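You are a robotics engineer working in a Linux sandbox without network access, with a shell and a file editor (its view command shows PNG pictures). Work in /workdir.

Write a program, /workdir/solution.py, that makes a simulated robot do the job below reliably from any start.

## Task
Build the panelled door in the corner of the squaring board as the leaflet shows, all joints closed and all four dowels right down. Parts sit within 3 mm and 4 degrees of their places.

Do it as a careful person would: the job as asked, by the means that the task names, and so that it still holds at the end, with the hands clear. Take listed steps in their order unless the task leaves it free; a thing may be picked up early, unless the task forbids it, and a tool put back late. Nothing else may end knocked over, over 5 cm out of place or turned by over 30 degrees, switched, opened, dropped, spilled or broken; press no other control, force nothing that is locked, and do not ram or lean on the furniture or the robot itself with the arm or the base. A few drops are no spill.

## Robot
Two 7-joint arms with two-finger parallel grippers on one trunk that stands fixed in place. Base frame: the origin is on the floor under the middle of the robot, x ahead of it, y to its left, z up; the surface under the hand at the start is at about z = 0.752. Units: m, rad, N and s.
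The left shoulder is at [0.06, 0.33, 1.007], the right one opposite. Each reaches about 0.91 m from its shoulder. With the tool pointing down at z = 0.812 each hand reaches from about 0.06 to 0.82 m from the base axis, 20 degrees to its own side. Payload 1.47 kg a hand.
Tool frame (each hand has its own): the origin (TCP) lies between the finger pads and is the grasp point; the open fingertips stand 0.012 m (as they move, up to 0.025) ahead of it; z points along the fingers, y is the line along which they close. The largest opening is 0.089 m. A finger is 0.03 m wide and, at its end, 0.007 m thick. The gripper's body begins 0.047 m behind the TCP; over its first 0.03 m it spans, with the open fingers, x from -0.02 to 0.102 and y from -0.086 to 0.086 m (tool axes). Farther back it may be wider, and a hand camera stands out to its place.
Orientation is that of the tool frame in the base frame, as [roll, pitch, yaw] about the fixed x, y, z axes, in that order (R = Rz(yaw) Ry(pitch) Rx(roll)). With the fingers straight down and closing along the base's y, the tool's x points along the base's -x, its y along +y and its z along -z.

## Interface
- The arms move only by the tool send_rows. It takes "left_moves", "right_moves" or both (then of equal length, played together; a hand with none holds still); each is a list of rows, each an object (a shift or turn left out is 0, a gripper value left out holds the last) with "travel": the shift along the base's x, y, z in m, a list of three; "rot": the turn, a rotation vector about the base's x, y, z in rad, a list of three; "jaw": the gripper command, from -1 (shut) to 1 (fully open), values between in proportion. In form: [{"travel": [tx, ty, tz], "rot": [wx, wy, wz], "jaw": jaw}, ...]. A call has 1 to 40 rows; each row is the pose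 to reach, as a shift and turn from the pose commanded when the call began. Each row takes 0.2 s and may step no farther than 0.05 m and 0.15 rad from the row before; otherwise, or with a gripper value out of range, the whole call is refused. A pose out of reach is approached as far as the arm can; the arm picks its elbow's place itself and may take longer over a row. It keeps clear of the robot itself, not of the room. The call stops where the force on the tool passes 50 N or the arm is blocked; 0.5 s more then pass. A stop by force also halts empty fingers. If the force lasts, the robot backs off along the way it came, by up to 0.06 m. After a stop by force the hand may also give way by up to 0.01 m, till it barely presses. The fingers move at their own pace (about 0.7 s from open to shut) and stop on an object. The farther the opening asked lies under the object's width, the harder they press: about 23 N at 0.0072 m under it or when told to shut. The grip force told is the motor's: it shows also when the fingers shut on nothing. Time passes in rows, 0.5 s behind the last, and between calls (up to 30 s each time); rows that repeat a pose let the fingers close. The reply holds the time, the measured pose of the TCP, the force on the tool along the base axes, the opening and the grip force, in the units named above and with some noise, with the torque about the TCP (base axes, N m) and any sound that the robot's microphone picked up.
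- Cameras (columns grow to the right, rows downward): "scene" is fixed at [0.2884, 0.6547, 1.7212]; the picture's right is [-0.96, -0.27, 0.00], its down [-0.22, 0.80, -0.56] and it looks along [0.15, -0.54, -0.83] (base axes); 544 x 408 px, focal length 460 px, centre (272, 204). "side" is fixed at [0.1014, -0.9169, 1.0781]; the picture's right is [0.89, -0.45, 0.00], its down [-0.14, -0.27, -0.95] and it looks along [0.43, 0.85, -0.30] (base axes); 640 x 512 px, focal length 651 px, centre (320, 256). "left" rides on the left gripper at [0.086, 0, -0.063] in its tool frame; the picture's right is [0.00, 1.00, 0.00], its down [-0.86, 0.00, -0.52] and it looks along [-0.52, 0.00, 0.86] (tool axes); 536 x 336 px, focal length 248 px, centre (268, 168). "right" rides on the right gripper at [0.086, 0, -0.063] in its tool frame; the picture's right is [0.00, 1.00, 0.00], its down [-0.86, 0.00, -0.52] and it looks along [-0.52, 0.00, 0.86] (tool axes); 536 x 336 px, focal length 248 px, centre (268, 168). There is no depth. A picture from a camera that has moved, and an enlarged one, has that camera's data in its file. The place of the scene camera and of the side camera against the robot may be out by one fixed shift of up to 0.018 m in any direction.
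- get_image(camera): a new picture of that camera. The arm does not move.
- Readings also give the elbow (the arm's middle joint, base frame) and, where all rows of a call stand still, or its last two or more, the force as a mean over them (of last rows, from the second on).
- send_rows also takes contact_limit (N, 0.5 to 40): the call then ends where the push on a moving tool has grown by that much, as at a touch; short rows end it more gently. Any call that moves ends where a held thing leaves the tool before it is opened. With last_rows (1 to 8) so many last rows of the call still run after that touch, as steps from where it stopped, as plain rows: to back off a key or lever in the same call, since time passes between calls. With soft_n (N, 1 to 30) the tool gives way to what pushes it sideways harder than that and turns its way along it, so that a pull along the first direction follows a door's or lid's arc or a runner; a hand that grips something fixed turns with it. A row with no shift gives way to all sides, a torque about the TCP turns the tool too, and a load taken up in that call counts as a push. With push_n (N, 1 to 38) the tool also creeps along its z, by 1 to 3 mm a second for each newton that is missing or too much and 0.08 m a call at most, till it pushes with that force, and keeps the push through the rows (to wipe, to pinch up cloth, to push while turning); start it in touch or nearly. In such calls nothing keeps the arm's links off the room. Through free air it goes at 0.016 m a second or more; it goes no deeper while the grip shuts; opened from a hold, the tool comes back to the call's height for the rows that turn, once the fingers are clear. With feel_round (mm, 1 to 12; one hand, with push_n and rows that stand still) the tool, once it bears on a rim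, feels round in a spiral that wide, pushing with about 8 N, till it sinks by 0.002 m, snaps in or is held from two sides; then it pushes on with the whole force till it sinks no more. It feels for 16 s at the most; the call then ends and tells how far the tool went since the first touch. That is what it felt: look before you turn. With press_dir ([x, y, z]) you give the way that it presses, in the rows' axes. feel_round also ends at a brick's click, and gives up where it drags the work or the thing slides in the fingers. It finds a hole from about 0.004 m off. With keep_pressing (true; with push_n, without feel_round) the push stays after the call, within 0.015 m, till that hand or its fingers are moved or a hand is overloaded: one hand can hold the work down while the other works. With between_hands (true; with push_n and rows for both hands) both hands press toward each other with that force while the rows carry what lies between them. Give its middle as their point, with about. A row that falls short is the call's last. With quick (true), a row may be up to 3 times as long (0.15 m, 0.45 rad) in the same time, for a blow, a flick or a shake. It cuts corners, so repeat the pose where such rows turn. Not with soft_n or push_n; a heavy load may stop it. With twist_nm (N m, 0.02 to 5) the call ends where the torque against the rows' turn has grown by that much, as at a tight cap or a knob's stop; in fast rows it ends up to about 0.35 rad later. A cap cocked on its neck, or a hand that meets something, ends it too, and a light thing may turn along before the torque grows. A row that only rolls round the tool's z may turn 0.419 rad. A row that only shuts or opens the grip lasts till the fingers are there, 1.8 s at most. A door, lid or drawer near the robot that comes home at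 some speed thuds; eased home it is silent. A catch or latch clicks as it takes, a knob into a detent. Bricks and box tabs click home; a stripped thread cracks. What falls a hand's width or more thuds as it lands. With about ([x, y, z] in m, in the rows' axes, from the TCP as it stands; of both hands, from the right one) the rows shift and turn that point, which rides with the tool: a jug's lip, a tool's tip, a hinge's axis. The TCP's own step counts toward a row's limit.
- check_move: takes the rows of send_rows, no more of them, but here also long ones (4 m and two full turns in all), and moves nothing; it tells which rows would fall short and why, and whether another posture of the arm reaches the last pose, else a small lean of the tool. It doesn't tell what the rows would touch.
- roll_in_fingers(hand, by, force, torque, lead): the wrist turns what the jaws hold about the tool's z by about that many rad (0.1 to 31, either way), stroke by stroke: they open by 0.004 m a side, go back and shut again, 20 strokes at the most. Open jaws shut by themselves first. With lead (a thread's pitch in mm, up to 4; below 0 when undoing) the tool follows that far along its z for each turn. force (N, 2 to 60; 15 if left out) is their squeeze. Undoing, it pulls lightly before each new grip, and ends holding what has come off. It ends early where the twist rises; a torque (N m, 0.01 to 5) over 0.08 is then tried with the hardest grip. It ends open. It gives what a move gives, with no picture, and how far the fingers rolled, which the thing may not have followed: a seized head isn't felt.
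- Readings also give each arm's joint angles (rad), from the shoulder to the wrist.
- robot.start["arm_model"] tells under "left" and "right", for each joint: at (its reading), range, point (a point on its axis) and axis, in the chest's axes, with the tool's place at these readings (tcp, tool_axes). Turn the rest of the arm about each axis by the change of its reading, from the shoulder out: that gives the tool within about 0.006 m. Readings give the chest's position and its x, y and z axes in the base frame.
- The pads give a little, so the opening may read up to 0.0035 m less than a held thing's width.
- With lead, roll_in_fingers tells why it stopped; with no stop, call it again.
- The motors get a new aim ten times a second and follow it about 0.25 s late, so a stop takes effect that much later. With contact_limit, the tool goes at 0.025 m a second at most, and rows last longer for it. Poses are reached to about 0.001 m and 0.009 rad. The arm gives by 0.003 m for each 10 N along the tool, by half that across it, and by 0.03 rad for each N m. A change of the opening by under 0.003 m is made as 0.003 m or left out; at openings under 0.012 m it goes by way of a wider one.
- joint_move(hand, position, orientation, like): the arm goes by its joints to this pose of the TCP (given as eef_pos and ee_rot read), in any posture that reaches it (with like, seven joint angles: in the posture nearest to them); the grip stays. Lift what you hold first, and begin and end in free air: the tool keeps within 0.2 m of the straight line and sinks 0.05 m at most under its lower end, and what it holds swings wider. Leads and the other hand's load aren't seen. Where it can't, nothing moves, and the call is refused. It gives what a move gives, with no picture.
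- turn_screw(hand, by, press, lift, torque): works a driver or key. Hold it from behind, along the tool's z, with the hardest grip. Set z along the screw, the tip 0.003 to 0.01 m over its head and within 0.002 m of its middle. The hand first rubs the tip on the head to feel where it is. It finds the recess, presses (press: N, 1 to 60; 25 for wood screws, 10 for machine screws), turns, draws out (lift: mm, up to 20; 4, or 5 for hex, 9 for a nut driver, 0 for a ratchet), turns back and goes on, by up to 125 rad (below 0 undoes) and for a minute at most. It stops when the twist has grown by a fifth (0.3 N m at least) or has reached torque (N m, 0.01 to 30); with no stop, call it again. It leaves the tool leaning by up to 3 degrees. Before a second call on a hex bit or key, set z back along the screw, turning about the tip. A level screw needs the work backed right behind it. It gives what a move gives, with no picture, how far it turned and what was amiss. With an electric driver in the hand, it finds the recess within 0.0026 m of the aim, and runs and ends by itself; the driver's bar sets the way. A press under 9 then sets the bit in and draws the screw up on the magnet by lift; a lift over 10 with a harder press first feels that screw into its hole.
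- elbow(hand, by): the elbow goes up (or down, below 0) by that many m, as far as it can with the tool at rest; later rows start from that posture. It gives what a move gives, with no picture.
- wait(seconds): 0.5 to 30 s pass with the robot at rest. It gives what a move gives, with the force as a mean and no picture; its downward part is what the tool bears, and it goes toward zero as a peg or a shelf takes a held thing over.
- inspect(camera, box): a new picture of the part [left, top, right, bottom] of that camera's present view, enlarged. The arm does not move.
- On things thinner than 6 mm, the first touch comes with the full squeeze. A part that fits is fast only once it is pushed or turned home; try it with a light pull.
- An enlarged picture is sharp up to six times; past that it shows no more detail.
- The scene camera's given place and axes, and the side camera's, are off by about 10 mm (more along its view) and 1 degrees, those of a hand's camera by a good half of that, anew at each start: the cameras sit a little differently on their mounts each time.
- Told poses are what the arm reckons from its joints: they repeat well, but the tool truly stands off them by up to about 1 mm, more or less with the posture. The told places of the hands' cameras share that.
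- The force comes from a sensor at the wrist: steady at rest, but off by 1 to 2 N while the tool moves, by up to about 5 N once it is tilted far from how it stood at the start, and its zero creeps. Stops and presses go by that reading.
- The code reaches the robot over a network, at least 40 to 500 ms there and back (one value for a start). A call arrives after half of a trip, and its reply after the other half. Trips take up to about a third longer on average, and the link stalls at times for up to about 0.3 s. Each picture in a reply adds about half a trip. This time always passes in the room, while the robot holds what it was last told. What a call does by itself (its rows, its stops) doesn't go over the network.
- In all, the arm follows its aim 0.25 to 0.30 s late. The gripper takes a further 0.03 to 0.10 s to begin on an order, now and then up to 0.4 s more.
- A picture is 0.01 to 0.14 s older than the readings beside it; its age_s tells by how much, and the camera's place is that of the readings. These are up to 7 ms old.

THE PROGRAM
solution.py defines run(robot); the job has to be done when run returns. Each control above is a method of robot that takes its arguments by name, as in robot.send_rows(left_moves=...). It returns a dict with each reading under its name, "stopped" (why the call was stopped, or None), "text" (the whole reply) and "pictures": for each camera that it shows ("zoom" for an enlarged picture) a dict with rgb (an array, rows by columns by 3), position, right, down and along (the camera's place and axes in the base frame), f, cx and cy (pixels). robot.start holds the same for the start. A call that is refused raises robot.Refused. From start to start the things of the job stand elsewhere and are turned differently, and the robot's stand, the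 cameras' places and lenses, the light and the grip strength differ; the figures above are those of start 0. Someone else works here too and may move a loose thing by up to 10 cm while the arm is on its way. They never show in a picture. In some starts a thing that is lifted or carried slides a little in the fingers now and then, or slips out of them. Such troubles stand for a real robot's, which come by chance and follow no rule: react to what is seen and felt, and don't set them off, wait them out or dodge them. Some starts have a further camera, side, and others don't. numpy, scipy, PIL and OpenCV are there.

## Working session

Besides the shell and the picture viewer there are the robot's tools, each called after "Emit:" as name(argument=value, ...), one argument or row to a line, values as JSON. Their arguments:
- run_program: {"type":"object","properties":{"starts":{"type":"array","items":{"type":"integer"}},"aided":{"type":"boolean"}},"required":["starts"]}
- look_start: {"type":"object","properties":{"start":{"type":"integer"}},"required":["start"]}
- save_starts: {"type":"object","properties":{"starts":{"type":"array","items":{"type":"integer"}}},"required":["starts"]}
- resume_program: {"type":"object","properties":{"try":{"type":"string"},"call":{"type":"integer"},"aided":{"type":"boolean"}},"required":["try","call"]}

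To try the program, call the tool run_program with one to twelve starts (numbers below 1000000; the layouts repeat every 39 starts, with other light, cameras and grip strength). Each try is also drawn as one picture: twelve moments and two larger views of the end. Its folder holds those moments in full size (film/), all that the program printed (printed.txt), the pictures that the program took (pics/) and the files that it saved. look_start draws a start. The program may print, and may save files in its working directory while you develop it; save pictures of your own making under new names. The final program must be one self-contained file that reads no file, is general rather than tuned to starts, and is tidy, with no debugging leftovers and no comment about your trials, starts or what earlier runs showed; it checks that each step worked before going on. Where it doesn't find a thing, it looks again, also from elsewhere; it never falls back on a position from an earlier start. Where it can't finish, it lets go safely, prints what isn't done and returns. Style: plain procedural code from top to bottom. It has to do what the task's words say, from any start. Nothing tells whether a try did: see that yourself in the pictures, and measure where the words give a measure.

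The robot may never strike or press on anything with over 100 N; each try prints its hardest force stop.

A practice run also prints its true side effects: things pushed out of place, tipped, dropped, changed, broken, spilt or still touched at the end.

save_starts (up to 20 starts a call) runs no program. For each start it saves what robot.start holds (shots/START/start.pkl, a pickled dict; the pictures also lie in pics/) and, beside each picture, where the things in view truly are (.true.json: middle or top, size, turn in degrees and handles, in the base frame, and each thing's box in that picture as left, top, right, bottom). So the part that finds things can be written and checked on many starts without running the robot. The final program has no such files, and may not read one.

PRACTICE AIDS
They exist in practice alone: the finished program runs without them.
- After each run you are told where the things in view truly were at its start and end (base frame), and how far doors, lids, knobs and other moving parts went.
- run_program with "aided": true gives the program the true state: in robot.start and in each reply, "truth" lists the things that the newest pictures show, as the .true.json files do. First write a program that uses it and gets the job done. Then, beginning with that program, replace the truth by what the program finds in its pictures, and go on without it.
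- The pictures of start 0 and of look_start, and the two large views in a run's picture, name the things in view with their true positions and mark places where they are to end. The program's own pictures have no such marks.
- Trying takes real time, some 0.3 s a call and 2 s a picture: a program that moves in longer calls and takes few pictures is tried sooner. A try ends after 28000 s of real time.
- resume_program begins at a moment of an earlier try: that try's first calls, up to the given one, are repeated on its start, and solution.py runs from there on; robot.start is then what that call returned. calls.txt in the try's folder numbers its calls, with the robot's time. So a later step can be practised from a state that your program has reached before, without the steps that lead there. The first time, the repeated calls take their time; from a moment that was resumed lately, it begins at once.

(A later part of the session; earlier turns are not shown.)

```bash
cd /workdir && cat src/p1_geometry.py src/p2*.py
```

```text
"""Build the panelled door in the corner of the squaring board.

Poses are 4 x 4 matrices in the base frame (m, rad). A hand's frame lies at its TCP, with z up along the
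hand and x toward its camera. A part's frame lies in the middle of its underside, with x along it and the
groove of a stile or end rail toward -y. The board's frame lies in the corner between its fences, with
x ("u") toward the robot and y ("v") to the right.
"""
import functools
import itertools

import cv2
import numpy as np
from scipy.ndimage import gaussian_filter, gaussian_filter1d, map_coordinates
from scipy.spatial.transform import Rotation

PI = np.pi
SIDES = {"left": 1, "right": -1}
BOARD_TOP = 0.752
TABLE_TOP = BOARD_TOP - 0.012
FULL_OPENING = 0.0887
COUNTS = {"stile": 2, "end rail": 2, "lock rail": 1, "holder": 1, "muntin": 2, "panel": 4}

state = {}


class Unfinished(Exception):
    """The job cannot go on."""


# ---------------------------------------------------------------- geometry

def turn(vector):
    return cv2.Rodrigues(np.asarray(vector, float))[0]


def turn_vector(matrix):
    return Rotation.from_matrix(matrix[:3, :3]).as_rotvec()


def frame(x=0.0, y=0.0, z=0.0, yaw=0.0, pitch=0.0, roll=0.0):
    """A pose; a positive pitch raises its x axis."""
    pose = np.eye(4)
    pose[:3, :3] = turn((0, 0, yaw)) @ turn((0, -pitch, 0)) @ turn((roll, 0, 0))
    pose[:3, 3] = x, y, z
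    return pose


def raised(pose, height):
    return frame(z=height) @ pose


def nudged(pose, change):
    """The pose after a shift and a turn (six numbers) in its own axes."""
    step = frame(*change[:3])
    step[:3, :3] = turn(change[3:])
    return pose @ step


def carried(pose, points):
    return np.asarray(points) @ pose[:3, :3].T + pose[:3, 3]


def relative(base, pose):
    return np.linalg.inv(base) @ pose


def heading(pose):
    return np.arctan2(pose[1, 0], pose[0, 0])


def wrapped(angle, period=2 * PI):
    return (angle + period / 2) % period - period / 2


def distance(one, other):
    return np.linalg.norm(one[:3, 3] - other[:3, 3])


def box(x0, x1, y0, y1, z0, z1, within=np.eye(4)):
    """A box as the pose of its middle and its half sizes."""
    return within @ frame((x0 + x1) / 2, (y0 + y1) / 2, (z0 + z1) / 2), np.abs([x1 - x0, y1 - y0, z1 - z0]) / 2


def slab(length, width, z0, z1):
    return box(-length / 2, length / 2, -width / 2, width / 2, z0, z1)


def ground(z):
    return box(0, 2, -1, 1, z - 0.1, z)


def placed(pose, boxes):
    return [(pose @ middle, half) for middle, half in boxes]


def corners(middle, half):
    return carried(middle, np.array(list(itertools.product((-1, 1), repeat=3))) * half)


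def lowest(boxes):
    return min(middle[2, 3] - np.abs(middle[2, :3]) @ half for middle, half in boxes)


def clearance(these, those):
    """The smallest gap between two sets of boxes, negative where they overlap."""
    if not these or not those:
        return 1.0
    (one, half_one), (other, half_other) = (map(np.array, zip(*boxes)) for boxes in (these, those))
    apart = np.linalg.norm(one[:, None, :3, 3] - other[:, :3, 3], axis=2)
    apart -= np.linalg.norm(half_one, axis=1)[:, None] + np.linalg.norm(half_other, axis=1)
    i, j = np.nonzero(apart <= max(apart.min(), 0.03))
    a, b = one[i, :3, :3].transpose(0, 2, 1), other[j, :3, :3].transpose(0, 2, 1)
    axes = np.concatenate([a, b, np.cross(a[:, :, None], b[:, None]).reshape(-1, 9, 3)], axis=1)
    gaps = np.abs(np.einsum("nak,nk->na", axes, one[i, :3, 3] - other[j, :3, 3]))
    for own, half in ((a, half_one[i]), (b, half_other[j])):
        gaps -= np.einsum("nab,nb->na", np.abs(axes @ own.transpose(0, 2, 1)), half)
    length = np.linalg.norm(axes, axis=2)
    return np.where(length > 0.05, gaps / np.maximum(length, 0.05), -1).max(axis=1).min()


def fingertip(opening):
    """How far the fingertips stand out beyond the TCP."""
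    return np.sqrt(0.055 ** 2 - (opening / 2 - 0.009) ** 2) - 0.0298


def finger_boxes(opening):
    end, inner = -fingertip(opening), opening / 2
    return [part for s in (1, -1) for part in (
        box(-0.015, 0.015, s * inner, s * (inner + 0.0065), end, end + 0.04),
        box(-0.009, 0.009, s * inner, s * (inner + 0.0125), end + 0.008, end + 0.04),
        box(-0.02, 0.02, s * inner, s * (inner + 0.025), end + 0.04, end + 0.055))]


def palm_boxes(opening):
    return [box(-0.02, 0.02, -opening / 2 - 0.042, opening / 2 + 0.042, 0.055 - fingertip(opening), 0.08),
            box(-0.06, 0.05, -0.055, 0.055, 0.047, 0.3), box(0.05, 0.115, -0.025, 0.025, 0.047, 0.11)]


# ---------------------------------------------------------------- shapes of the things

BRIGHT, RED, ANY = range(3)
SIDE, END, HOLE = range(3)


def line(start, end, contrast=BRIGHT, outward=None, group=None):
    """Short pieces of an edge: middle, half run, outward normal, contrast and group. Outside is to the right."""
    start, end = np.array(start), np.array(end)
    run, length = end - start, np.linalg.norm(end - start)
    count = int(np.clip(length / 0.005, 1, 24))
    outward = np.cross(run / length, (0, 0, 1)) if outward is None else outward
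    group = (END if abs(outward[0]) > 0.7 else SIDE) if group is None else group
    return [[*(start + run * (i + 0.5) / count), *(run / length * min(length / 2, 0.002)), *outward, contrast, group]
            for i in range(count)]


def rectangle(length, width, z, contrast=BRIGHT, inset=0.002):
    x, y = length / 2, width / 2
    return [piece for s in (1, -1) for piece in
            line((s * (x - inset), s * y, z), (s * (inset - x), s * y, z), contrast)
            + line((s * x, s * (inset - y), z), (s * x, s * (y - inset), z), contrast)]


def hole(x, y, z, radius):
    pieces = []
    for angle in np.arange(8) * PI / 4:
        ray, along = np.array([np.cos(angle), np.sin(angle), 0]), np.array([np.sin(angle), -np.cos(angle), 0])
        rim = np.array([x, y, z]) + radius * ray
        pieces += line(rim - 0.001 * along, rim + 0.001 * along, group=HOLE)
    return pieces


def tenoned(body, width, length, tongue):
    """The edges of a rail or muntin."""
    pieces = []
    for s in (1, -1):
        x, y, tip, side = s * body / 2, s * width / 2, s * length / 2, s * tongue / 2
        pieces += line((x - s * 0.002, y, 0.02), (s * 0.002 - x, y, 0.02))
        pieces += line((x, s * 0.002 - y, 0.02), (x, -side - s * 0.001, 0.02))
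        pieces += line((x, side + s * 0.001, 0.02), (x, y - s * 0.002, 0.02))
        pieces += line((tip, s * 0.003 - side, 0.013), (tip, side - s * 0.003, 0.013))
        if length - body > 0.03:
            pieces += line((x + s * 0.004, -side, 0.013), (tip - s * 0.004, -side, 0.013))
            pieces += line((tip - s * 0.004, side, 0.013), (x + s * 0.004, side, 0.013))
    return pieces


def board_edges():
    fence = [(-0.02, -0.02), (0.161, -0.02), (0.161, 0), (0, 0), (0, 0.3), (-0.02, 0.3), (-0.02, -0.02)]
    plate = [(0.175, -0.02), (0.301, -0.02), (0.301, 0.3), (0.015, 0.3)]
    pieces = []
    for points, z, contrast in ((fence, 0.012, BRIGHT), (plate, 0.0, RED)):
        for start, end in zip(points, points[1:]):
            start, end = np.array([*start, z]), np.array([*end, z])
            inset = 0.003 * (end - start) / np.linalg.norm(end - start)
            pieces += line(start + inset, end - inset, contrast)
    return pieces


LEAN = 0.47
ON_EDGE = {"stile": (0.29, 0.04), "end rail": (0.122, 0.04), "lock rail": (0.122, 0.04), "muntin": (0.0844, 0.03)}
RAIL_EDGES = tenoned(0.1218, 0.04, 0.1778, 0.026)
RAIL_BOXES = [slab(0.122, 0.04, 0, 0.02), slab(0.178, 0.026, 0.007, 0.013)]
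EDGES = {kind: np.array(pieces) for kind, pieces in {
    "stile": rectangle(0.29, 0.04, 0.02) + hole(0.125, -0.005, 0.02, 0.0052) + hole(-0.125, -0.005, 0.02, 0.0052),
    "end rail": RAIL_EDGES + hole(0.076, 0, 0.013, 0.0055) + hole(-0.076, 0, 0.013, 0.0055),
    "lock rail": RAIL_EDGES,
    "muntin": tenoned(0.0844, 0.03, 0.0968, 0.016),
    "panel": rectangle(0.0968, 0.058, 0.0125, RED, 0.004) + rectangle(0.0826, 0.0434, 0.0125, ANY)
    + rectangle(0.0702, 0.0312, 0.02, ANY),
    "holder": rectangle(0.084, 0.084, 0.024),
    "board": board_edges(),
    "leaflet": line((0, 0.208, 0.002), (0, -0.208, 0.002)) + [
        piece for s in (1, -1) for piece in
        line((0.005, s * 0.21, 0.01), (0.08 * np.sin(LEAN), s * 0.21, 0.08 * np.cos(LEAN)), outward=(0, s, 0))],
    **{kind + " on edge": rectangle(length, 0.02, height) for kind, (length, height) in ON_EDGE.items()},
}.items()}
BOXES = {
    "stile": [slab(0.29, 0.04, 0, 0.02)],
    "end rail": RAIL_BOXES,
    "lock rail": RAIL_BOXES,
    "muntin": [slab(0.0844, 0.03, 0, 0.02), slab(0.0968, 0.016, 0.007, 0.013)],
    "panel": [slab(0.0968, 0.058, 0.0075, 0.0125), slab(0.0702, 0.0312, 0, 0.02)],
    "holder": [slab(0.084, 0.084, 0, 0.024)],
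    "dowel": [slab(0.01, 0.01, 0, 0.05)],
    "board": [box(-0.02, 0.301, -0.02, 0.3, -0.012, 0), box(-0.02, 0, -0.02, 0.3, 0, 0.012),
              box(0, 0.161, -0.02, 0, 0, 0.012)],
    "leaflet": [box(0, 0.08, -0.21, 0.21, 0, 0.3, frame(pitch=-LEAN)), box(0.1, 0.193, -0.21, 0.21, 0, 0.15)],
    **{kind + " on edge": [slab(length, 0.02, 0, height)] for kind, (length, height) in ON_EDGE.items()},
}


def boxes_of(things):
    return [item for thing in things for item in placed(thing["pose"], BOXES[thing["kind"]])]


def others(*left_out):
    return [thing for thing in state["things"] if all(thing is not one for one in left_out)]


def all_of(*kinds):
    return [thing for thing in state["things"] if thing["kind"] in kinds]


def obstacles(things, floor):
    """The boxes of these things that stand higher than the floor."""
    return [(middle, half) for middle, half in boxes_of(things)
            if middle[2, 3] + np.abs(middle[2, :3]) @ half > floor + 0.002]


def surface(x, y):
    """The height of the table at a place, or of the flat thing that lies there."""
    flat = boxes_of(others(*all_of("dowel", "leaflet")))
    return max([TABLE_TOP] + [middle[2, 3] + half[2] for middle, half in flat
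                              if clearance([box(x, x, y, y, 0, 2)], [(middle, half)]) < 0.002])


def on_board(u, v, yaw=0.0):
    return all_of("board")[0]["pose"] @ frame(u, v, 0, yaw)


def board_place(pose):
    return relative(on_board(0, 0), pose)[:2, 3]


def board_heading(pose):
    return heading(relative(on_board(0, 0), pose))


def grounded(pose):
    """The pose laid level on the board or the table."""
    u, v = board_place(pose)
    return frame(*pose[:2, 3], BOARD_TOP if -0.02 < u < 0.301 and -0.02 < v < 0.3 else TABLE_TOP, heading(pose))

# ---------------------------------------------------------------- seeing

FLAT, FREE = [0, 1, 5], [0, 1, 2, 3, 4, 5]


def eye_of(picture):
    return state["offset"][picture["hand"]] @ picture["told"] @ state["mount"][picture["hand"]]


def project(picture, points):
    seen = carried(np.linalg.inv(eye_of(picture)), points)
    return picture["f"] * seen[..., :2] / np.maximum(seen[..., 2:], 0.005) + picture["centre"]


def sample(image, pixels):
    flat = pixels.reshape(-1, 2).astype(np.float32)
    row = 1 + int(np.sqrt(len(flat)))
    sheet = np.pad(flat, ((0, row * row - len(flat)), (0, 0))).reshape(row, row, 2)
    values = cv2.remap(image, sheet, None, cv2.INTER_LINEAR).reshape(-1, *image.shape[2:])
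    return values[:len(flat)].reshape(pixels.shape[:-1] + image.shape[2:])


def mask_fingers(picture, margin):
    """Note which pixels are clear of the fingers and of the picture's border."""
    clear = np.zeros(picture["rgb"].shape[:2], np.uint8)
    clear[3:-3, 3:-3] = 1
    for middle, half in placed(picture["hand pose"], finger_boxes(picture["opening"])):
        hull = cv2.convexHull(project(picture, corners(middle, half + margin)).astype(np.int32))
        cv2.fillConvexPoly(clear, hull, 0)
    picture["clear"] = clear


def in_view(picture, points, boxes):
    """Which points the picture shows, with these boxes in the way."""
    visible = sample(picture["clear"], project(picture, points)) > 0
    for middle, half in boxes:
        inverse = np.linalg.inv(middle)
        start = carried(inverse, points)
        run = carried(inverse, eye_of(picture)[:3, 3]) - start + 1e-9
        near, far = (-half - start) / run, (half - start) / run
        visible &= np.minimum(near, far).max(axis=1).clip(0) > np.maximum(near, far).min(axis=1).clip(None, 1)
    return visible


def find_edges(picture, thing, reach, blockers):
    """Look across each visible piece of the thing's edges for a step in the picture. Gives the pieces' points,
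    the pixels that they move per metre, the step's offset in pixels (nan for none) and their groups."""
    pose, pieces, eye = thing["pose"], EDGES[thing["kind"]], eye_of(picture)[:3, 3]
    points, run, outward = carried(pose, pieces[:, :3]), pieces[:, 3:6] @ pose[:3, :3].T, pieces[:, 6:9] @ pose[:3, :3].T
    keep = in_view(picture, points + 0.0025 * outward - 0.0003 * pose[:3, 2], blockers)
    keep &= in_view(picture, points - 0.001 * outward + 0.001 * pose[:3, 2], blockers + boxes_of([thing]))
    if not keep.any():
        return points[keep], points[keep], np.zeros(0), np.zeros(0)
    points, run, outward, pieces = points[keep], run[keep], outward[keep], pieces[keep]
    middle = project(picture, points)
    along = project(picture, points + run) - middle
    across = along[:, ::-1] * (1, -1) / np.linalg.norm(along, axis=1, keepdims=True)
    slope = np.stack([((project(picture, points + 1e-5 * axis) - middle) * across).sum(1) / 1e-5 for axis in np.eye(3)], 1)
    sign = np.sign((slope * outward).sum(1, keepdims=True))
    across, slope = across * sign, slope * sign
    span = np.clip(reach * (slope * outward).sum(1), 1.5, 20)[:, None]
    steps = np.arange(-np.ceil(span.max()) - 3, np.ceil(span.max()) + 3.1, 0.5)
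    pixels = (middle[:, None, None] + np.linspace(-1, 1, 5)[:, None, None] * along[:, None, None]
              + steps[:, None] * across[:, None, None])
    colours = sample(picture["rgb"], pixels).mean(axis=1)
    change = -2 * gaussian_filter1d(colours, 1.6, axis=1, order=1)
    change /= gaussian_filter1d(colours, 6, axis=1) + 10
    flank_shows = ((eye - points) * outward).sum(1) > 0.15 * (eye - points) @ pose[:3, 2]
    contrast = np.where((pieces[:, 9] == RED) & flank_shows, BRIGHT, pieces[:, 9])[:, None]
    strength = np.select([contrast == BRIGHT, contrast == RED], [change[..., 0], 3 * (change[..., 0] - change[..., 1])],
                         np.abs(change[..., 0]))
    before, at, after, steps = strength[:, :-2], strength[:, 1:-1], strength[:, 2:], steps[1:-1]
    merit = np.where((at >= before) & (at > after) & (at > 0.015) & (np.abs(steps) <= span + 0.5),
                     at * np.exp(-(steps / span) ** 2), 0)
    best = np.arange(len(points)), merit.argmax(axis=1)
    offset = steps[best[1]] + 0.25 * (before - after)[best] / np.minimum((before - 2 * at + after)[best], -1e-9)
    return points, slope, np.where(merit[best] > 0, offset, np.nan), pieces[:, 10]


def levers(pose, points, slope):
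    """How the edges move in the picture with a small shift and turn of the pose."""
    local = slope @ pose[:3, :3]
    return np.hstack([local, np.cross(carried(np.linalg.inv(pose), points), local)])


def robust_solution(rows, offsets, slack, scale):
    """Least squares that discounts offsets beyond the scale and holds each unknown within about its slack."""
    found = np.isfinite(offsets)
    rows, offsets, solution = rows[found], offsets[found], np.zeros(rows.shape[1])
    for widening in (3, 2, 1, 1):
        weighted = rows.T / (1 + ((offsets - rows @ solution) / (widening * scale[found])) ** 2)
        solution = np.linalg.solve(weighted @ rows + np.diag(1 / np.square(slack)), weighted @ offsets)
    return solution


def edge_evidence(pictures, thing, reach, blockers):
    return [np.concatenate(part) for part in zip(*(find_edges(p, thing, reach, blockers) for p in pictures))]


def near_boxes(thing, things):
    return boxes_of([other for other in things if other["kind"] == "leaflet"
                     or distance(other["pose"], thing["pose"]) < 0.4])


def fit(pictures, kind, pose, around, reach=0.004, freedom=FLAT):
    """Lay a thing's edges on the pictures. Gives the thing with its support: the share of its side edges, end
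    edges and holes that were found where they belong (nan where hardly any are in view)."""
    thing = {"kind": kind, "pose": pose}
    blockers = near_boxes(thing, around)
    for span in (reach, reach, (reach + 0.0015) / 2, 0.0015, 0.0015):
        points, slope, offsets, groups = edge_evidence(pictures, thing, span, blockers)
        scale = np.maximum(0.5, 0.2 * span * np.linalg.norm(slope, axis=1))
        change = np.zeros(6)
        change[freedom] = robust_solution(levers(thing["pose"], points, slope)[:, freedom], offsets,
                                          np.array([0.002, 0.002, 0.002, 0.05, 0.05, 0.03])[freedom], scale)
        thing["pose"] = nudged(thing["pose"], change)
    close = np.abs(offsets) < np.maximum(1.0, 0.0008 * np.linalg.norm(slope, axis=1))
    thing["support"] = np.array([close[groups == g].mean() if (groups == g).sum() > 3 else np.nan for g in range(3)])
    thing["seen"] = close.sum() / len(EDGES[kind])
    return thing


def fit_either_way(pictures, kind, pose, around, reach, freedom=FLAT):
    """Fit a part, telling by the holes which way a stile lies."""
    thing = fit(pictures, kind, pose, around, reach, freedom)
    if kind != "stile":
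        return thing
    turned = fit(pictures, kind, thing["pose"] @ frame(yaw=PI), around, 0.002, freedom)
    return max(thing, turned, key=lambda one: np.nan_to_num(one["support"][HOLE]))


def calibrate(hand, pictures, mount, pose):
    """Fit the camera's place on its mount together with the board's pose, from a guess at each. Gives both."""
    board, state["mount"][hand] = {"kind": "board", "pose": pose}, mount
    for reach in (0.016, 0.014, 0.012, 0.01, 0.007, 0.005, 0.003, 0.002, 0.002):
        evidence = []
        for picture in pictures:
            mask_fingers(picture, min(reach, 0.008))
            points, slope, offsets, _ = find_edges(picture, board, reach, [])
            rows = np.hstack([-levers(eye_of(picture), points, slope), levers(board["pose"], points, slope)[:, FLAT]])
            evidence.append((rows, offsets, np.maximum(0.5, 0.25 * reach * np.linalg.norm(slope, axis=1))))
        rows, offsets, scale = map(np.concatenate, zip(*evidence))
        solution = robust_solution(rows, offsets, [0.003] * 3 + [0.005] * 3 + [0.003, 0.003, 0.03], scale)
        state["mount"][hand] = nudged(state["mount"][hand], solution[:6])
        board["pose"] = board["pose"] @ frame(*solution[6:8], yaw=solution[8])
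    return fit(pictures, "board", board["pose"], [], 0.002), state["mount"][hand]


CELL = 0.002


def plan_view(pictures, grid, z, contrast, known):
    """The direction of the pictures' edges on a level plane, merged, each edge counting one at most."""
    total, weight = np.zeros((2,) + grid.shape[:2], np.float32), np.zeros(grid.shape[:2], np.float32)
    for picture in pictures:
        pixels = project(picture, np.dstack([grid, np.full(grid.shape[:2], z)]))
        clear = picture["clear"].copy()
        for middle, half in known:
            above = np.maximum(corners(middle, half), (-np.inf, -np.inf, z))
            cv2.fillConvexPoly(clear, cv2.convexHull(project(picture, above).astype(np.int32)), 0)
        valid = cv2.erode(sample(clear, pixels), np.ones((3, 3)))
        light = np.log(sample(cv2.GaussianBlur(picture["rgb"], (0, 0), 0.8), pixels) + 10)
        plane = 3 * (light[..., 0] - light[..., 1]) if contrast == RED else 2 * light[..., 0] - light[..., 2]
        slope = np.array(np.gradient(cv2.GaussianBlur(plane, (0, 0), 1.0)))
        total -= valid * slope / (np.hypot(*slope) + 0.03)
        weight += valid
    return total / np.maximum(weight, 1)


def search(pictures, kind, z, region, known, yaws=None, count=8):
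    """Scores and poses where a kind of thing at height z best matches the pictures, within (x0, x1, y0, y1)."""
    pieces = EDGES[kind][EDGES[kind][:, 10] != HOLE]
    radius = np.linalg.norm(pieces[:, :2], axis=1).max()
    pad = int(radius / CELL) + 2
    xs, ys = (np.arange(-pad, int((high - low) / CELL) + pad + 1) * CELL + low for low, high in (region[:2], region[2:]))
    grid = np.stack(np.meshgrid(xs, ys, indexing="ij"), axis=2)
    levels = [(0.0 if kind == "leaflet" else piece[2], piece[9] == RED) for piece in pieces]
    views = {level: plan_view(pictures, grid, z + level[0], level[1], known) for level in set(levels)}
    groups = [END] if kind == "leaflet" else [SIDE, END]
    chosen = [np.nonzero(pieces[:, 10] == g)[0] for g in groups]
    chosen = [group[::1 + len(group) // 30] for group in chosen]
    height, width = len(xs) - 2 * pad, len(ys) - 2 * pad
    best, best_yaw = np.zeros((height, width), np.float32), np.zeros((height, width))
    for yaw in np.arange(*(yaws or (0, PI)), 0.0045 / radius):
        rotation, shares, facing = turn((0, 0, yaw))[:2, :2], [], {}
        for group in chosen:
            shares.append(np.zeros_like(best))
            for k in group:
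                key = (levels[k], pieces[k, 9], *np.round(pieces[k, 6:8]))
                if key not in facing:
                    normal = rotation @ pieces[k, 6:8]
                    response = cv2.addWeighted(views[levels[k]][0], normal[0], views[levels[k]][1], normal[1], 0)
                    facing[key] = np.abs(response) if pieces[k, 9] == ANY else response
                i, j = pad + np.round(rotation @ pieces[k, :2] / CELL).astype(int)
                shares[-1] += facing[key][i:i + height, j:j + width]
            shares[-1] /= len(group)
        score = (sum(shares) + np.minimum(shares[0], shares[-1])) / (len(shares) + 1)
        best_yaw[score > best] = yaw
        best = np.maximum(best, score)
    peaks = np.argwhere((best == cv2.dilate(best, np.ones((9, 9)))) & (best > 0.12))
    peaks = sorted(peaks, key=lambda peak: -best[tuple(peak)])[:count]
    return [(best[i, j], frame(xs[i + pad], ys[j + pad], z, best_yaw[i, j])) for i, j in peaks]


def compare(earlier, picture):
    """Note how much each pixel has changed since an earlier picture from the same place, and what it says for a
    new dowel there: 1 where it has changed and has the colour of walnut, -1 where neither is so."""
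    marks = carried(picture["hand pose"], [(x, y, -0.2) for x in (-0.1, 0.05) for y in (-0.1, 0.1)])
    warp = cv2.getPerspectiveTransform(*(np.float32(project(one, marks)) for one in (earlier, picture)))
    then, now = (np.log(cv2.GaussianBlur(one["rgb"][..., :2], (0, 0), 0.7) + 15) for one in (earlier, picture))
    then = cv2.warpPerspective(then, warp, now.shape[1::-1], borderMode=cv2.BORDER_REPLICATE)
    then += np.median(now - then, axis=(0, 1))
    change = np.maximum(now - cv2.dilate(then, None), cv2.erode(then, None) - now).max(axis=2)
    change = cv2.morphologyEx(cv2.GaussianBlur(change, (0, 0), 0.7), cv2.MORPH_CLOSE, np.ones((7, 7)))
    red = now[..., 0] - now[..., 1]
    picture["change"] = np.clip(change / 0.2, 0, 1)
    picture["dowel"] = picture["change"] + np.clip((red - np.percentile(red, 15) - 0.1) / 0.1, 0, 1) - 1


def votes(pictures, layer, points, boxes):
    """The mean of a layer of the pictures at points, over those that show them past the boxes; less where few do."""
    total, count = np.zeros(len(points)), np.ones(len(points))
    for picture in pictures:
        shown = in_view(picture, points, [])
        shown[shown.copy()] = in_view(picture, points[shown], boxes)
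        total += shown * sample(picture[layer], project(picture, points))
        count += shown
    return total / count


def best_rod(pictures, x, y, boxes):
    """The score, middle and axis of the dowel that best fits the pictures near a place."""
    steps = np.moveaxis(np.indices((45, 45, 42)), 0, 3).reshape(-1, 3)
    origin = np.array([x - 22 * CELL, y - 22 * CELL, TABLE_TOP + 0.001])
    boxes = [item for item in boxes if clearance([item], [box(x, x, y, y, 0, 2)]) < 0.12]
    field = gaussian_filter(votes(pictures, "dowel", origin + CELL * steps, boxes).reshape(45, 45, 42), 1.2)
    middles, best = steps[np.argsort(-field.ravel())[:1500]], (-1, None, None)
    for slope, yaw in [(PI / 2, 0), *itertools.product(np.arange(0, 1.2, 0.13), np.arange(120) * PI / 60)]:
        axis = frame(yaw=yaw, pitch=slope)[:3, 0]
        along = middles.T[:, :, None] + np.outer(axis, np.linspace(-0.023, 0.023, 12) / CELL)[:, None]
        scores = map_coordinates(field, along, order=1).mean(axis=1) - 0.04 * (0 < slope < 1.5) - 0.001 * middles[:, 2]
        if scores.max() > best[0]:
            best = scores.max(), origin + CELL * middles[scores.argmax()], axis
    return best
```

```bash
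cd /workdir && cat src/p3*.py src/p4*.py
```

```text
# ---------------------------------------------------------------- moving

TOOL = np.diag([1.0, -1.0, -1.0, 1.0])
CAMERA_AT, CAMERA_AXIS = np.array([0.086, 0, 0.063]), np.array([-0.517, 0, -0.856])


def command(name, **arguments):
    state["reply"] = getattr(state["robot"], name)(**arguments)


def here(hand):
    pose = frame(*state["reply"][hand + "_eef_pos"])
    pose[:3, :3] = Rotation.from_euler("xyz", state["reply"][hand + "_ee_rot"]).as_matrix()
    return state["offset"][hand] @ pose @ TOOL


def reachable(hand, pose, longest=0.632):
    x, y, z = carried(np.linalg.inv(pose), state["shoulder"][hand])
    return 0.18 < np.hypot(np.hypot(x, y) - 0.076, z - 0.2468) < longest and abs(np.arctan2(-y, -x)) < 2.75


def room(pose, opening, boxes, load=()):
    """The gap that a hand, with the boxes of what it holds, leaves to other boxes."""
    return min(clearance(placed(pose, finger_boxes(opening) + list(load)), boxes),
               clearance(placed(pose, palm_boxes(opening)), boxes) - 0.004)


def arrived(hand, pose):
    """Whether the last call got to its pose. Later rows count from there, or else from where the hand stands."""
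    there = not state["reply"]["stopped"] and distance(here(hand), pose) < 0.008
    state["aim"][hand] = pose if there else here(hand)
    return there


def move(hand, *path, opening=None, limit=None, step=0.04):
    """Move straight from pose to pose, or work the fingers only. False where the move was stopped."""
    if opening is not None:
        state["opening"][hand] = opening
    jaw = float(np.clip(2 * state["opening"][hand] / FULL_OPENING - 1, -1, 1))
    poses, start = [], state["aim"][hand]
    for goal in path or [start]:
        shift, spin = (goal - start)[:3, 3], turn_vector(relative(start, goal))
        count = int(np.ceil(max(1, np.linalg.norm(shift) / step, np.linalg.norm(spin) / 0.14)))
        poses += [frame(*shift * share) @ nudged(start, [0, 0, 0, *spin * share])
                  for share in np.arange(1, count + 1) / count]
        start = goal
    while poses:
        aim, batch, poses = state["aim"][hand], poses[:40], poses[40:]
        rows = [{"travel": (pose - aim)[:3, 3].tolist(), "rot": turn_vector(pose @ np.linalg.inv(aim)).tolist(),
                 "jaw": jaw} for pose in batch]
        command("send_rows", **{hand + "_moves": rows}, **({"contact_limit": limit} if limit else {}))
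        if not arrived(hand, batch[-1]):
            return False
    return True


def creep(hand, goal, limit):
    """Go slowly toward a pose, and on after each touch while that gains ground. False where it stays short."""
    left = distance(here(hand), goal)
    while not move(hand, goal, limit=limit, step=0.004):
        left, before = distance(here(hand), goal), left
        if before - left < 0.002 or left < 0.005:
            return False
    return True


def polar(hand, pose):
    """Radius and azimuth about the shoulder, height, turn against the azimuth, and tilt."""
    x, y = pose[:2, 3] - state["shoulder"][hand][:2]
    azimuth, yaw = np.arctan2(y, x), heading(pose)
    return np.array([np.hypot(x, y), azimuth, pose[2, 3], wrapped(yaw - azimuth), *turn_vector(frame(yaw=-yaw) @ pose)])


def swing(hand, start, goal, inward):
    """Poses along an arc about the shoulder, drawn inward at its middle."""
    first, wrist = polar(hand, start), SIDES[hand] * state["reply"][hand + "_joint angles"][6]
    first[3] = wrist + wrapped(first[3] - wrist)
    change = polar(hand, goal) - first
    length = np.linalg.norm([abs(change[0]) + 2 * inward, change[1] * (first[0] + change[0] / 2), change[2]])
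    spin = np.linalg.norm([change[1] + change[3], *change[4:]])
    path = []
    for share in np.linspace(0, 1, 2 + int(max(length / 0.033, spin / 0.125))):
        radius, azimuth, z, twist, *tilt = first + share * change
        x, y = state["shoulder"][hand][:2] + (radius - inward * np.sin(PI * share)) * turn((0, 0, azimuth))[:2, 0]
        path.append(nudged(frame(x, y, z, azimuth + twist), [0, 0, 0, *tilt]))
    return path


def glide(hand, pose):
    """Go to a pose by the joints, which brings the elbow back over the arm."""
    told = relative(state["offset"][hand], pose) @ TOOL
    _, azimuth, _, twist, *_ = SIDES[hand] * polar(hand, pose)
    try:
        command("joint_move", hand=hand, position=told[:3, 3].tolist(), like=[-azimuth, 0.4, 0, 1.8, 0, 0.94, twist],
                orientation=Rotation.from_matrix(told[:3, :3]).as_euler("xyz").tolist())
    except state["robot"].Refused:
        return False
    return arrived(hand, pose)


def clear_way(hand, goal, opening, held, load):
    """The lowest swing to a pose that keeps clear of everything."""
    boxes, best = boxes_of(others(held)) + [ground(TABLE_TOP)], None
    for lift, inward in itertools.product((0, 0.012, 0.025, 0.04, 0.06, 0.1), (0, 0.05, 0.12)):
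        path = swing(hand, raised(state["aim"][hand], lift), raised(goal, lift), inward)
        faults = sum(not reachable(hand, pose, 0.645) for pose in path)
        faults += sum(np.clip(0.015 - room(pose, opening, boxes, load), 0, 1) * 1000 for pose in path)
        if best is None or faults < best[0]:
            best = faults, path
        if not faults:
            break
    return best[1]


def travel(hand, goal, opening):
    """Take an empty hand to a pose. False where the move was stopped."""
    path = clear_way(hand, goal, max(state["opening"][hand], opening), None, ())
    if distance(path[0], state["aim"][hand]) > 0.005:
        move(hand, path[0])
    if len(path) > 4 or abs(state["reply"][hand + "_joint angles"][2]) > 0.4:
        azimuth, radius = (np.array([polar(hand, pose)[k] for pose in path]) for k in (1, 0))
        legs = 1 + int(max(np.ptp(azimuth) / 0.9, radius.min() < min(radius[[0, -1]]) - 0.01))
        for leg in np.array_split(path, legs):
            if not glide(hand, leg[-1]) and not move(hand, *leg):
                return False
    return move(hand, path[-1], goal, opening=opening)


def haul(hand, goal, held, load):
    """Take a hand to a pose with the thing that it holds, whose boxes are the load."""
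    return move(hand, *clear_way(hand, goal, state["opening"][hand], held, load), goal)


def park(hand):
    x, y, z = state["shoulder"][hand]
    travel(hand, frame(x + 0.27, y + SIDES[hand] * 0.19, z), FULL_OPENING)


def use(hand):
    """Make way for this hand."""
    if state["active"] != hand:
        park(state["active"])
        state["active"] = hand


def hands():
    return sorted(SIDES, key=lambda hand: hand != state["active"])


def nearer_hand(pose):
    return min(hands(), key=lambda hand: np.linalg.norm(pose[:3, 3] - state["shoulder"][hand]))


def settle(hand):
    """Let the arm come to rest, and count later rows from where it stands."""
    command("wait", seconds=0.5)
    state["aim"][hand] = here(hand)


def look(hand):
    """Take a picture with a hand's camera."""
    settle(hand)
    shot = state["robot"].get_image(camera=hand)["pictures"][hand]
    told = frame(*shot["position"])
    told[:3, :3] = Rotation.from_matrix(np.transpose([shot["right"], shot["down"], shot["along"]])).as_matrix()
    picture = {"hand": hand, "hand pose": here(hand), "opening": state["reply"][hand + "_grip_width"],
               "told": told, "f": shot["f"], "centre": np.array([shot["cx"], shot["cy"]]) - 0.5,
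               "rgb": np.asarray(shot["rgb"], np.float32)}
    mask_fingers(picture, 0.002)
    return picture


def viewpoint(hand, point, offset):
    """A pose from which the camera sees a point: at that offset from it, or as near to that as the arm gets."""
    boxes, toward = boxes_of(state["things"]), (state["shoulder"][hand] - point) * (1, 1, 0)
    sense = 1 if np.linalg.norm(toward) > 0.45 else -1
    for inward in np.arange(0, 0.6, 0.03):
        eye = point + offset + inward * (sense * toward / np.linalg.norm(toward) + (0, 0, 0.4 * (offset[2] < 0.2)))
        options = []
        for yaw, pitch in itertools.product(np.arange(-12, 12) * PI / 12, (0, 0.15, 0.3, 0.45, 0.55, 0.75)):
            pose = frame(*eye, yaw, pitch) @ frame(*-CAMERA_AT)
            miss = np.arccos(np.clip(pose[:3, :3] @ CAMERA_AXIS @ (point - eye) / np.linalg.norm(point - eye), -1, 1))
            if miss < 0.25 + inward and reachable(hand, pose):
                options.append((miss + 0.05 * abs(yaw), pose))
        for _, pose in sorted(options, key=lambda option: option[0]):
            if room(pose, FULL_OPENING, boxes) > 0.04:
                return pose
    raise Unfinished("a place cannot be looked at")


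def look_at(hand, point, offset):
    use(hand)
    travel(hand, viewpoint(hand, np.array(point), np.array(offset)), FULL_OPENING)
    return look(hand)


# ---------------------------------------------------------------- finding things

TABLE = (0.22, 1.0, -0.78, 0.78)
HOLES = [(u, v) for u in (0.025, 0.177) for v in (0.02, 0.27)]
DOWEL_SPOTS = [frame(x, y, 0.006) for x in (-0.022, 0.022) for y in (-0.022, 0.022)]


def trust(thing):
    """How well the pictures bear a fitted thing out, from 0 to 1."""
    side, end, holes = thing["support"]
    return np.nanmin([np.nan_to_num(side), np.fmax(end, holes), 3 * thing["seen"], holes + 0.4])


def identify(pictures, kind, pose, around):
    """Fit a part, telling by the holes which kind a rail is."""
    thing = fit_either_way(pictures, kind, pose, around, 0.005)
    if kind.endswith("rail"):
        drilled = fit(pictures, "end rail", thing["pose"], around, 0.002)
        return drilled if drilled["support"][HOLE] > 0.45 else fit(pictures, "lock rail", thing["pose"], around, 0.002)
    return thing


def detect(pictures, kind, z, region, around):
    """The parts of a kind that the pictures show beside the things around, the surest first."""
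    found = []
    for score, pose in search(pictures, kind, z, region, obstacles(around, z)):
        thing = identify(pictures, kind, pose, around)
        thing["merit"] = score * trust(thing)
        level = abs(grounded(thing["pose"])[2, 3] - z) < 0.001
        if thing["kind"] == kind and level and trust(thing) > 0.55 and np.isfinite(thing["support"][END]):
            found.append(thing)
    kept = []
    for thing in sorted(found, key=lambda one: -one["merit"]):
        if clearance(boxes_of([thing]), obstacles(around + kept, z)) > -0.003:
            kept.append(thing)
    return kept


def find_board(hand, pictures):
    """Find the board with one hand's camera, and from it how that camera sits on its mount."""
    for picture in pictures:
        mask_fingers(picture, 0.008)
    for _, pose in search(pictures, "board", BOARD_TOP, (0.45, 0.95, -0.3, 0.4), [], (PI - 0.4, PI + 0.4), 3):
        middle = carried(pose, (0.14, 0.14, 0))
        views = [look_at(hand, middle, offset) for offset in ((0, -0.155, 0.26), (0.13, 0, 0.23), (0, 0.155, 0.26))]
        fits = []
        for shift in sorted(itertools.product((0, 0.012, -0.012), repeat=3), key=np.linalg.norm):
            x, y, _ = pictures[-1]["told"][:3, :3] @ shift
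            fits.append(calibrate(hand, pictures + views, frame(*shift), frame(x, y) @ pose))
            if trust(fits[-1][0]) > 0.85:
                break
        board, state["mount"][hand] = max(fits, key=lambda pair: np.sum(pair[0]["support"][:2]))
        if trust(board) > 0.65:
            return board
        state["mount"][hand] = np.eye(4)
    raise Unfinished("the squaring board was not found")


def sweep_table(hand, shift=0.0):
    """Pictures of one hand's half of the table."""
    spots = ((0.48, 0.5), (0.72, 0.38), (0.45, 0.22), (0.66, 0.02))
    return [look_at(hand, (x - shift, SIDES[hand] * (y + shift), TABLE_TOP), (0.03, shift, 0.39)) for x, y in spots]


def survey():
    """Find the board, the leaflet and all the parts."""
    pictures = []
    for hand in hands():
        views = sweep_table(hand)
        board = find_board(hand, views)
        if all_of("board"):
            state["offset"][hand] = on_board(0, 0) @ np.linalg.inv(board["pose"])
            state["aim"][hand] = here(hand)
        else:
            state["things"].append(board)
        pictures += views
    stands = [fit(pictures, "leaflet", pose, others(), 0.006)
              for _, pose in search(pictures, "leaflet", TABLE_TOP, TABLE, boxes_of(others()), (-0.6, 0.6), 4)]
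    fixed = others() + [stand for stand in sorted(stands, key=lambda one: -one["seen"])[:1] if stand["support"][END] > 0.5]
    for shift in (0.06, -0.06, None):
        state["things"] = list(fixed)
        for kind, count in COUNTS.items():
            state["things"] += detect(pictures, kind, TABLE_TOP, TABLE, others())[:count]
        missing = [kind for kind, count in COUNTS.items() if sum(one["merit"] > 0.3 for one in all_of(kind)) < count]
        if not missing or shift is None:
            break
        pictures += [picture for hand in hands() for picture in sweep_table(hand, shift)]
    for kind, count in COUNTS.items():
        if len(all_of(kind)) < count:
            raise Unfinished(f"not every {kind} was found")
    state["things"] += [{"kind": "dowel", "pose": pose} for pose in sockets()[4:]]


def confirm(pictures, thing, reach=0.005):
    """Update a thing's pose if the pictures show it about where it was."""
    found = max((fit(pictures, thing["kind"], thing["pose"], others(thing), span) for span in (reach, 0.002)), key=trust)
    if trust(found) > 0.55:
        thing.update(found)
    return trust(found) > 0.55


def detect_askew(pictures, thing, region):
    """Where the pictures show a part that may lie on other things or lean on them; None where they do not."""
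    kind, around = thing["kind"], others(thing)
    length, width, _ = 2 * BOXES[kind][0][1]
    slants = [frame(pitch=0.018 * a / length, roll=0.012 * b / width) for a, b in ((0, 0), (1, 0), (-1, 0), (0, 1), (0, -1))]
    found = []
    for z in TABLE_TOP + np.array([0, 0.01, 0.02, 0.032]):
        poses = [pose for _, pose in search(pictures[:1], kind, z, region, obstacles(around, z + 0.02))
                 if not any(np.linalg.norm((one["pose"] - pose)[:2, 3]) < 0.015 for one in around)]
        for pose, slant in itertools.product(poses[:3], slants):
            one = fit(pictures, kind, pose @ slant, around, 0.007, FREE)
            one = fit_either_way(pictures, kind, one["pose"], around, 0.004, FREE) if one["seen"] > 0.25 else one
            if trust(one) > 0.5 and clearance(boxes_of([one]), boxes_of(around)) > -0.004:
                found.append(one)
        if any(trust(one) > 0.8 for one in found):
            break
    if not found:
        return None
    pose = max(found, key=lambda one: one["seen"] * trust(one))["pose"]
    rim = corners(*BOXES[kind][0])
    level = np.abs(carried(pose, rim) - carried(grounded(pose), rim)).max() < 0.0035
    return identify(pictures, kind, grounded(pose) if level else pose, around)["pose"]


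def detect_on_edge(pictures, thing, region):
    """Where the pictures show a part that stands on its edge; None where they do not."""
    if thing["kind"] not in ON_EDGE:
        return None
    found = [one for z in (TABLE_TOP, BOARD_TOP) for one in detect(pictures, thing["kind"] + " on edge", z, region, others(thing))]
    lying = frame(0, 0.01, ON_EDGE[thing["kind"]][1] / 2, roll=PI / 2)
    return max(found, key=lambda one: one["merit"])["pose"] @ lying if found else None


def find_again(hand, thing):
    """Look for a part round its last place, from several sides. Gives the pictures."""
    x, y, z = grounded(thing["pose"])[:3, 3]
    for span, height in ((0.14, 0.28), (0.25, 0.38)):
        pictures = [look_at(hand, (x, y, z), (*offset, height)) for offset in ((0.04, 0), (0, 0.15), (0, -0.15))]
        if confirm(pictures, thing) and trust(thing) > 0.8:
            return pictures
        for method in (detect_askew, detect_on_edge):
            pose = method(pictures, thing, (x - span, x + span, y - span, y + span))
            if pose is not None:
                thing.update(pose=pose, groove=False)
                return pictures
    raise Unfinished(f"the {thing['kind']} is lost")


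def sockets():
    """The poses of dowels that stand in the door's holes or in the holder's."""
    return [on_board(u, v) for u, v in HOLES] + [all_of("holder")[0]["pose"] @ spot for spot in DOWEL_SPOTS]


def in_holder(pose):
    return any(distance(pose, socket) < 0.002 for socket in sockets()[4:])


def free_sockets(dowel):
    return [pose for pose in sockets() if all(distance(pose, one["pose"]) > 0.01 for one in all_of("dowel") if one is not dowel)]


def note_table():
    """Take pictures of the door, the way to the holder and the whole table, to tell later where a dowel has fallen."""
    door, holder = on_board(0.101, 0.145), all_of("holder")[0]["pose"]
    hand = nearer_hand(holder)
    wide = sweep_table(*SIDES.keys() - {hand}) + sweep_table(hand)
    near = [look_at(hand, door[:3, 3] + share * (holder - door)[:3, 3], (*offset, 0.26))
            for share in (0, 0.7) for offset in ((0.14, 0), (-0.04, -0.16), (-0.04, 0.16))]
    state["earlier"] = near, wide[::-1]


def look_again(earlier):
    use(earlier["hand"])
    travel(earlier["hand"], earlier["hand pose"], FULL_OPENING)
    picture = look(earlier["hand"])
    compare(earlier, picture)
    return picture


def locate_dowel(pictures, dowel):
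    """How sure it is that the pictures show a dowel, and its pose: in a hole, standing, lying or leaning."""
    boxes = boxes_of(others(dowel))
    for pose in free_sockets(dowel):
        stem = carried(pose, [(0, 0, z) for z in np.linspace(0.026, 0.046, 6)])
        if in_holder(pose) and votes(pictures, "change", stem, boxes).mean() < 0.15:
            return 1.0, pose
    levels = TABLE_TOP + np.array([0.005, 0.017, 0.029, 0.04, 0.055])
    points = np.stack(np.meshgrid(*(np.arange(*TABLE[k:k + 2], 0.004) for k in (0, 2)), levels), axis=3)
    field = np.zeros(points.shape[:3])
    likely = np.any([sample(one["dowel"] * one["clear"], project(one, points)) > 0.5 for one in pictures], axis=0)
    field[likely] = votes(pictures, "dowel", points[likely], boxes).clip(0)
    field = gaussian_filter(field.max(axis=2) ** 2, 2.5)
    peaks = np.argwhere((field == cv2.dilate(field, np.ones((13, 13)))) & (field > 0.25 * field.max()))
    rods = [best_rod(pictures, *points[i, j, 0, :2], boxes) for i, j in sorted(peaks, key=lambda at: -field[tuple(at)])[:3]]
    if not rods:
        return 0.0, None
    score, middle, axis = max(rods, key=lambda rod: rod[0])
    if axis[2] > 0.99:
        near = [pose for pose in sockets() if np.linalg.norm(pose[:2, 3] - middle[:2]) < 0.004]
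        return score, near[0] if near else frame(*middle[:2], surface(*middle[:2]))
    if axis[2] < 0.01:
        middle[2] = surface(*middle[:2]) + 0.005
    return score, frame(*middle - 0.025 * axis, np.arctan2(axis[1], axis[0]), -np.arccos(axis[2]))


def groove_depth(picture, rail, side):
    """How much darker one flank of a rail is at half height than above and below; nan where it is not seen well."""
    x, z = np.meshgrid(np.linspace(-0.05, 0.05, 21), np.linspace(0.001, 0.019, 19))
    points = carried(rail["pose"], np.dstack([x, np.full_like(x, side * 0.02), z]))
    pixels = project(picture, points)
    shown = in_view(picture, points[4] + side * 0.001 * rail["pose"][:3, 1], near_boxes(rail, others()))
    if shown.sum() < 8 or np.linalg.norm(pixels[0, 10] - pixels[-1, 10]) < 7:
        return np.nan
    profile = np.log(sample(picture["rgb"], pixels)[:, shown, 0].mean(axis=1) + 10)
    return max(min(profile[:i].max(), profile[i:].max()) - profile[i] for i in range(6, 13))


def find_groove(hand, rail):
    """Look at the flanks of an end rail and turn its frame so that the groove lies toward -y."""
    depths = {}
    for side, away in ((1, 0.13), (-1, 0.13), (1, 0.09), (-1, 0.09)):
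        middle = carried(rail["pose"], (0, 0, 0.01))
        picture = look_at(hand, middle, grounded(rail["pose"])[:3, :3] @ (0, side * away, 0.17))
        if not confirm([picture], rail):
            find_again(hand, rail)
            return
        depth = groove_depth(picture, rail, side)
        if np.isfinite(depth):
            depths[side] = depth
        if len(depths) == 2:
            break
    if depths:
        if depths.get(1, 0.1) > depths.get(-1, 0.1):
            rail["pose"] = rail["pose"] @ frame(yaw=PI)
        rail["groove"] = True
```

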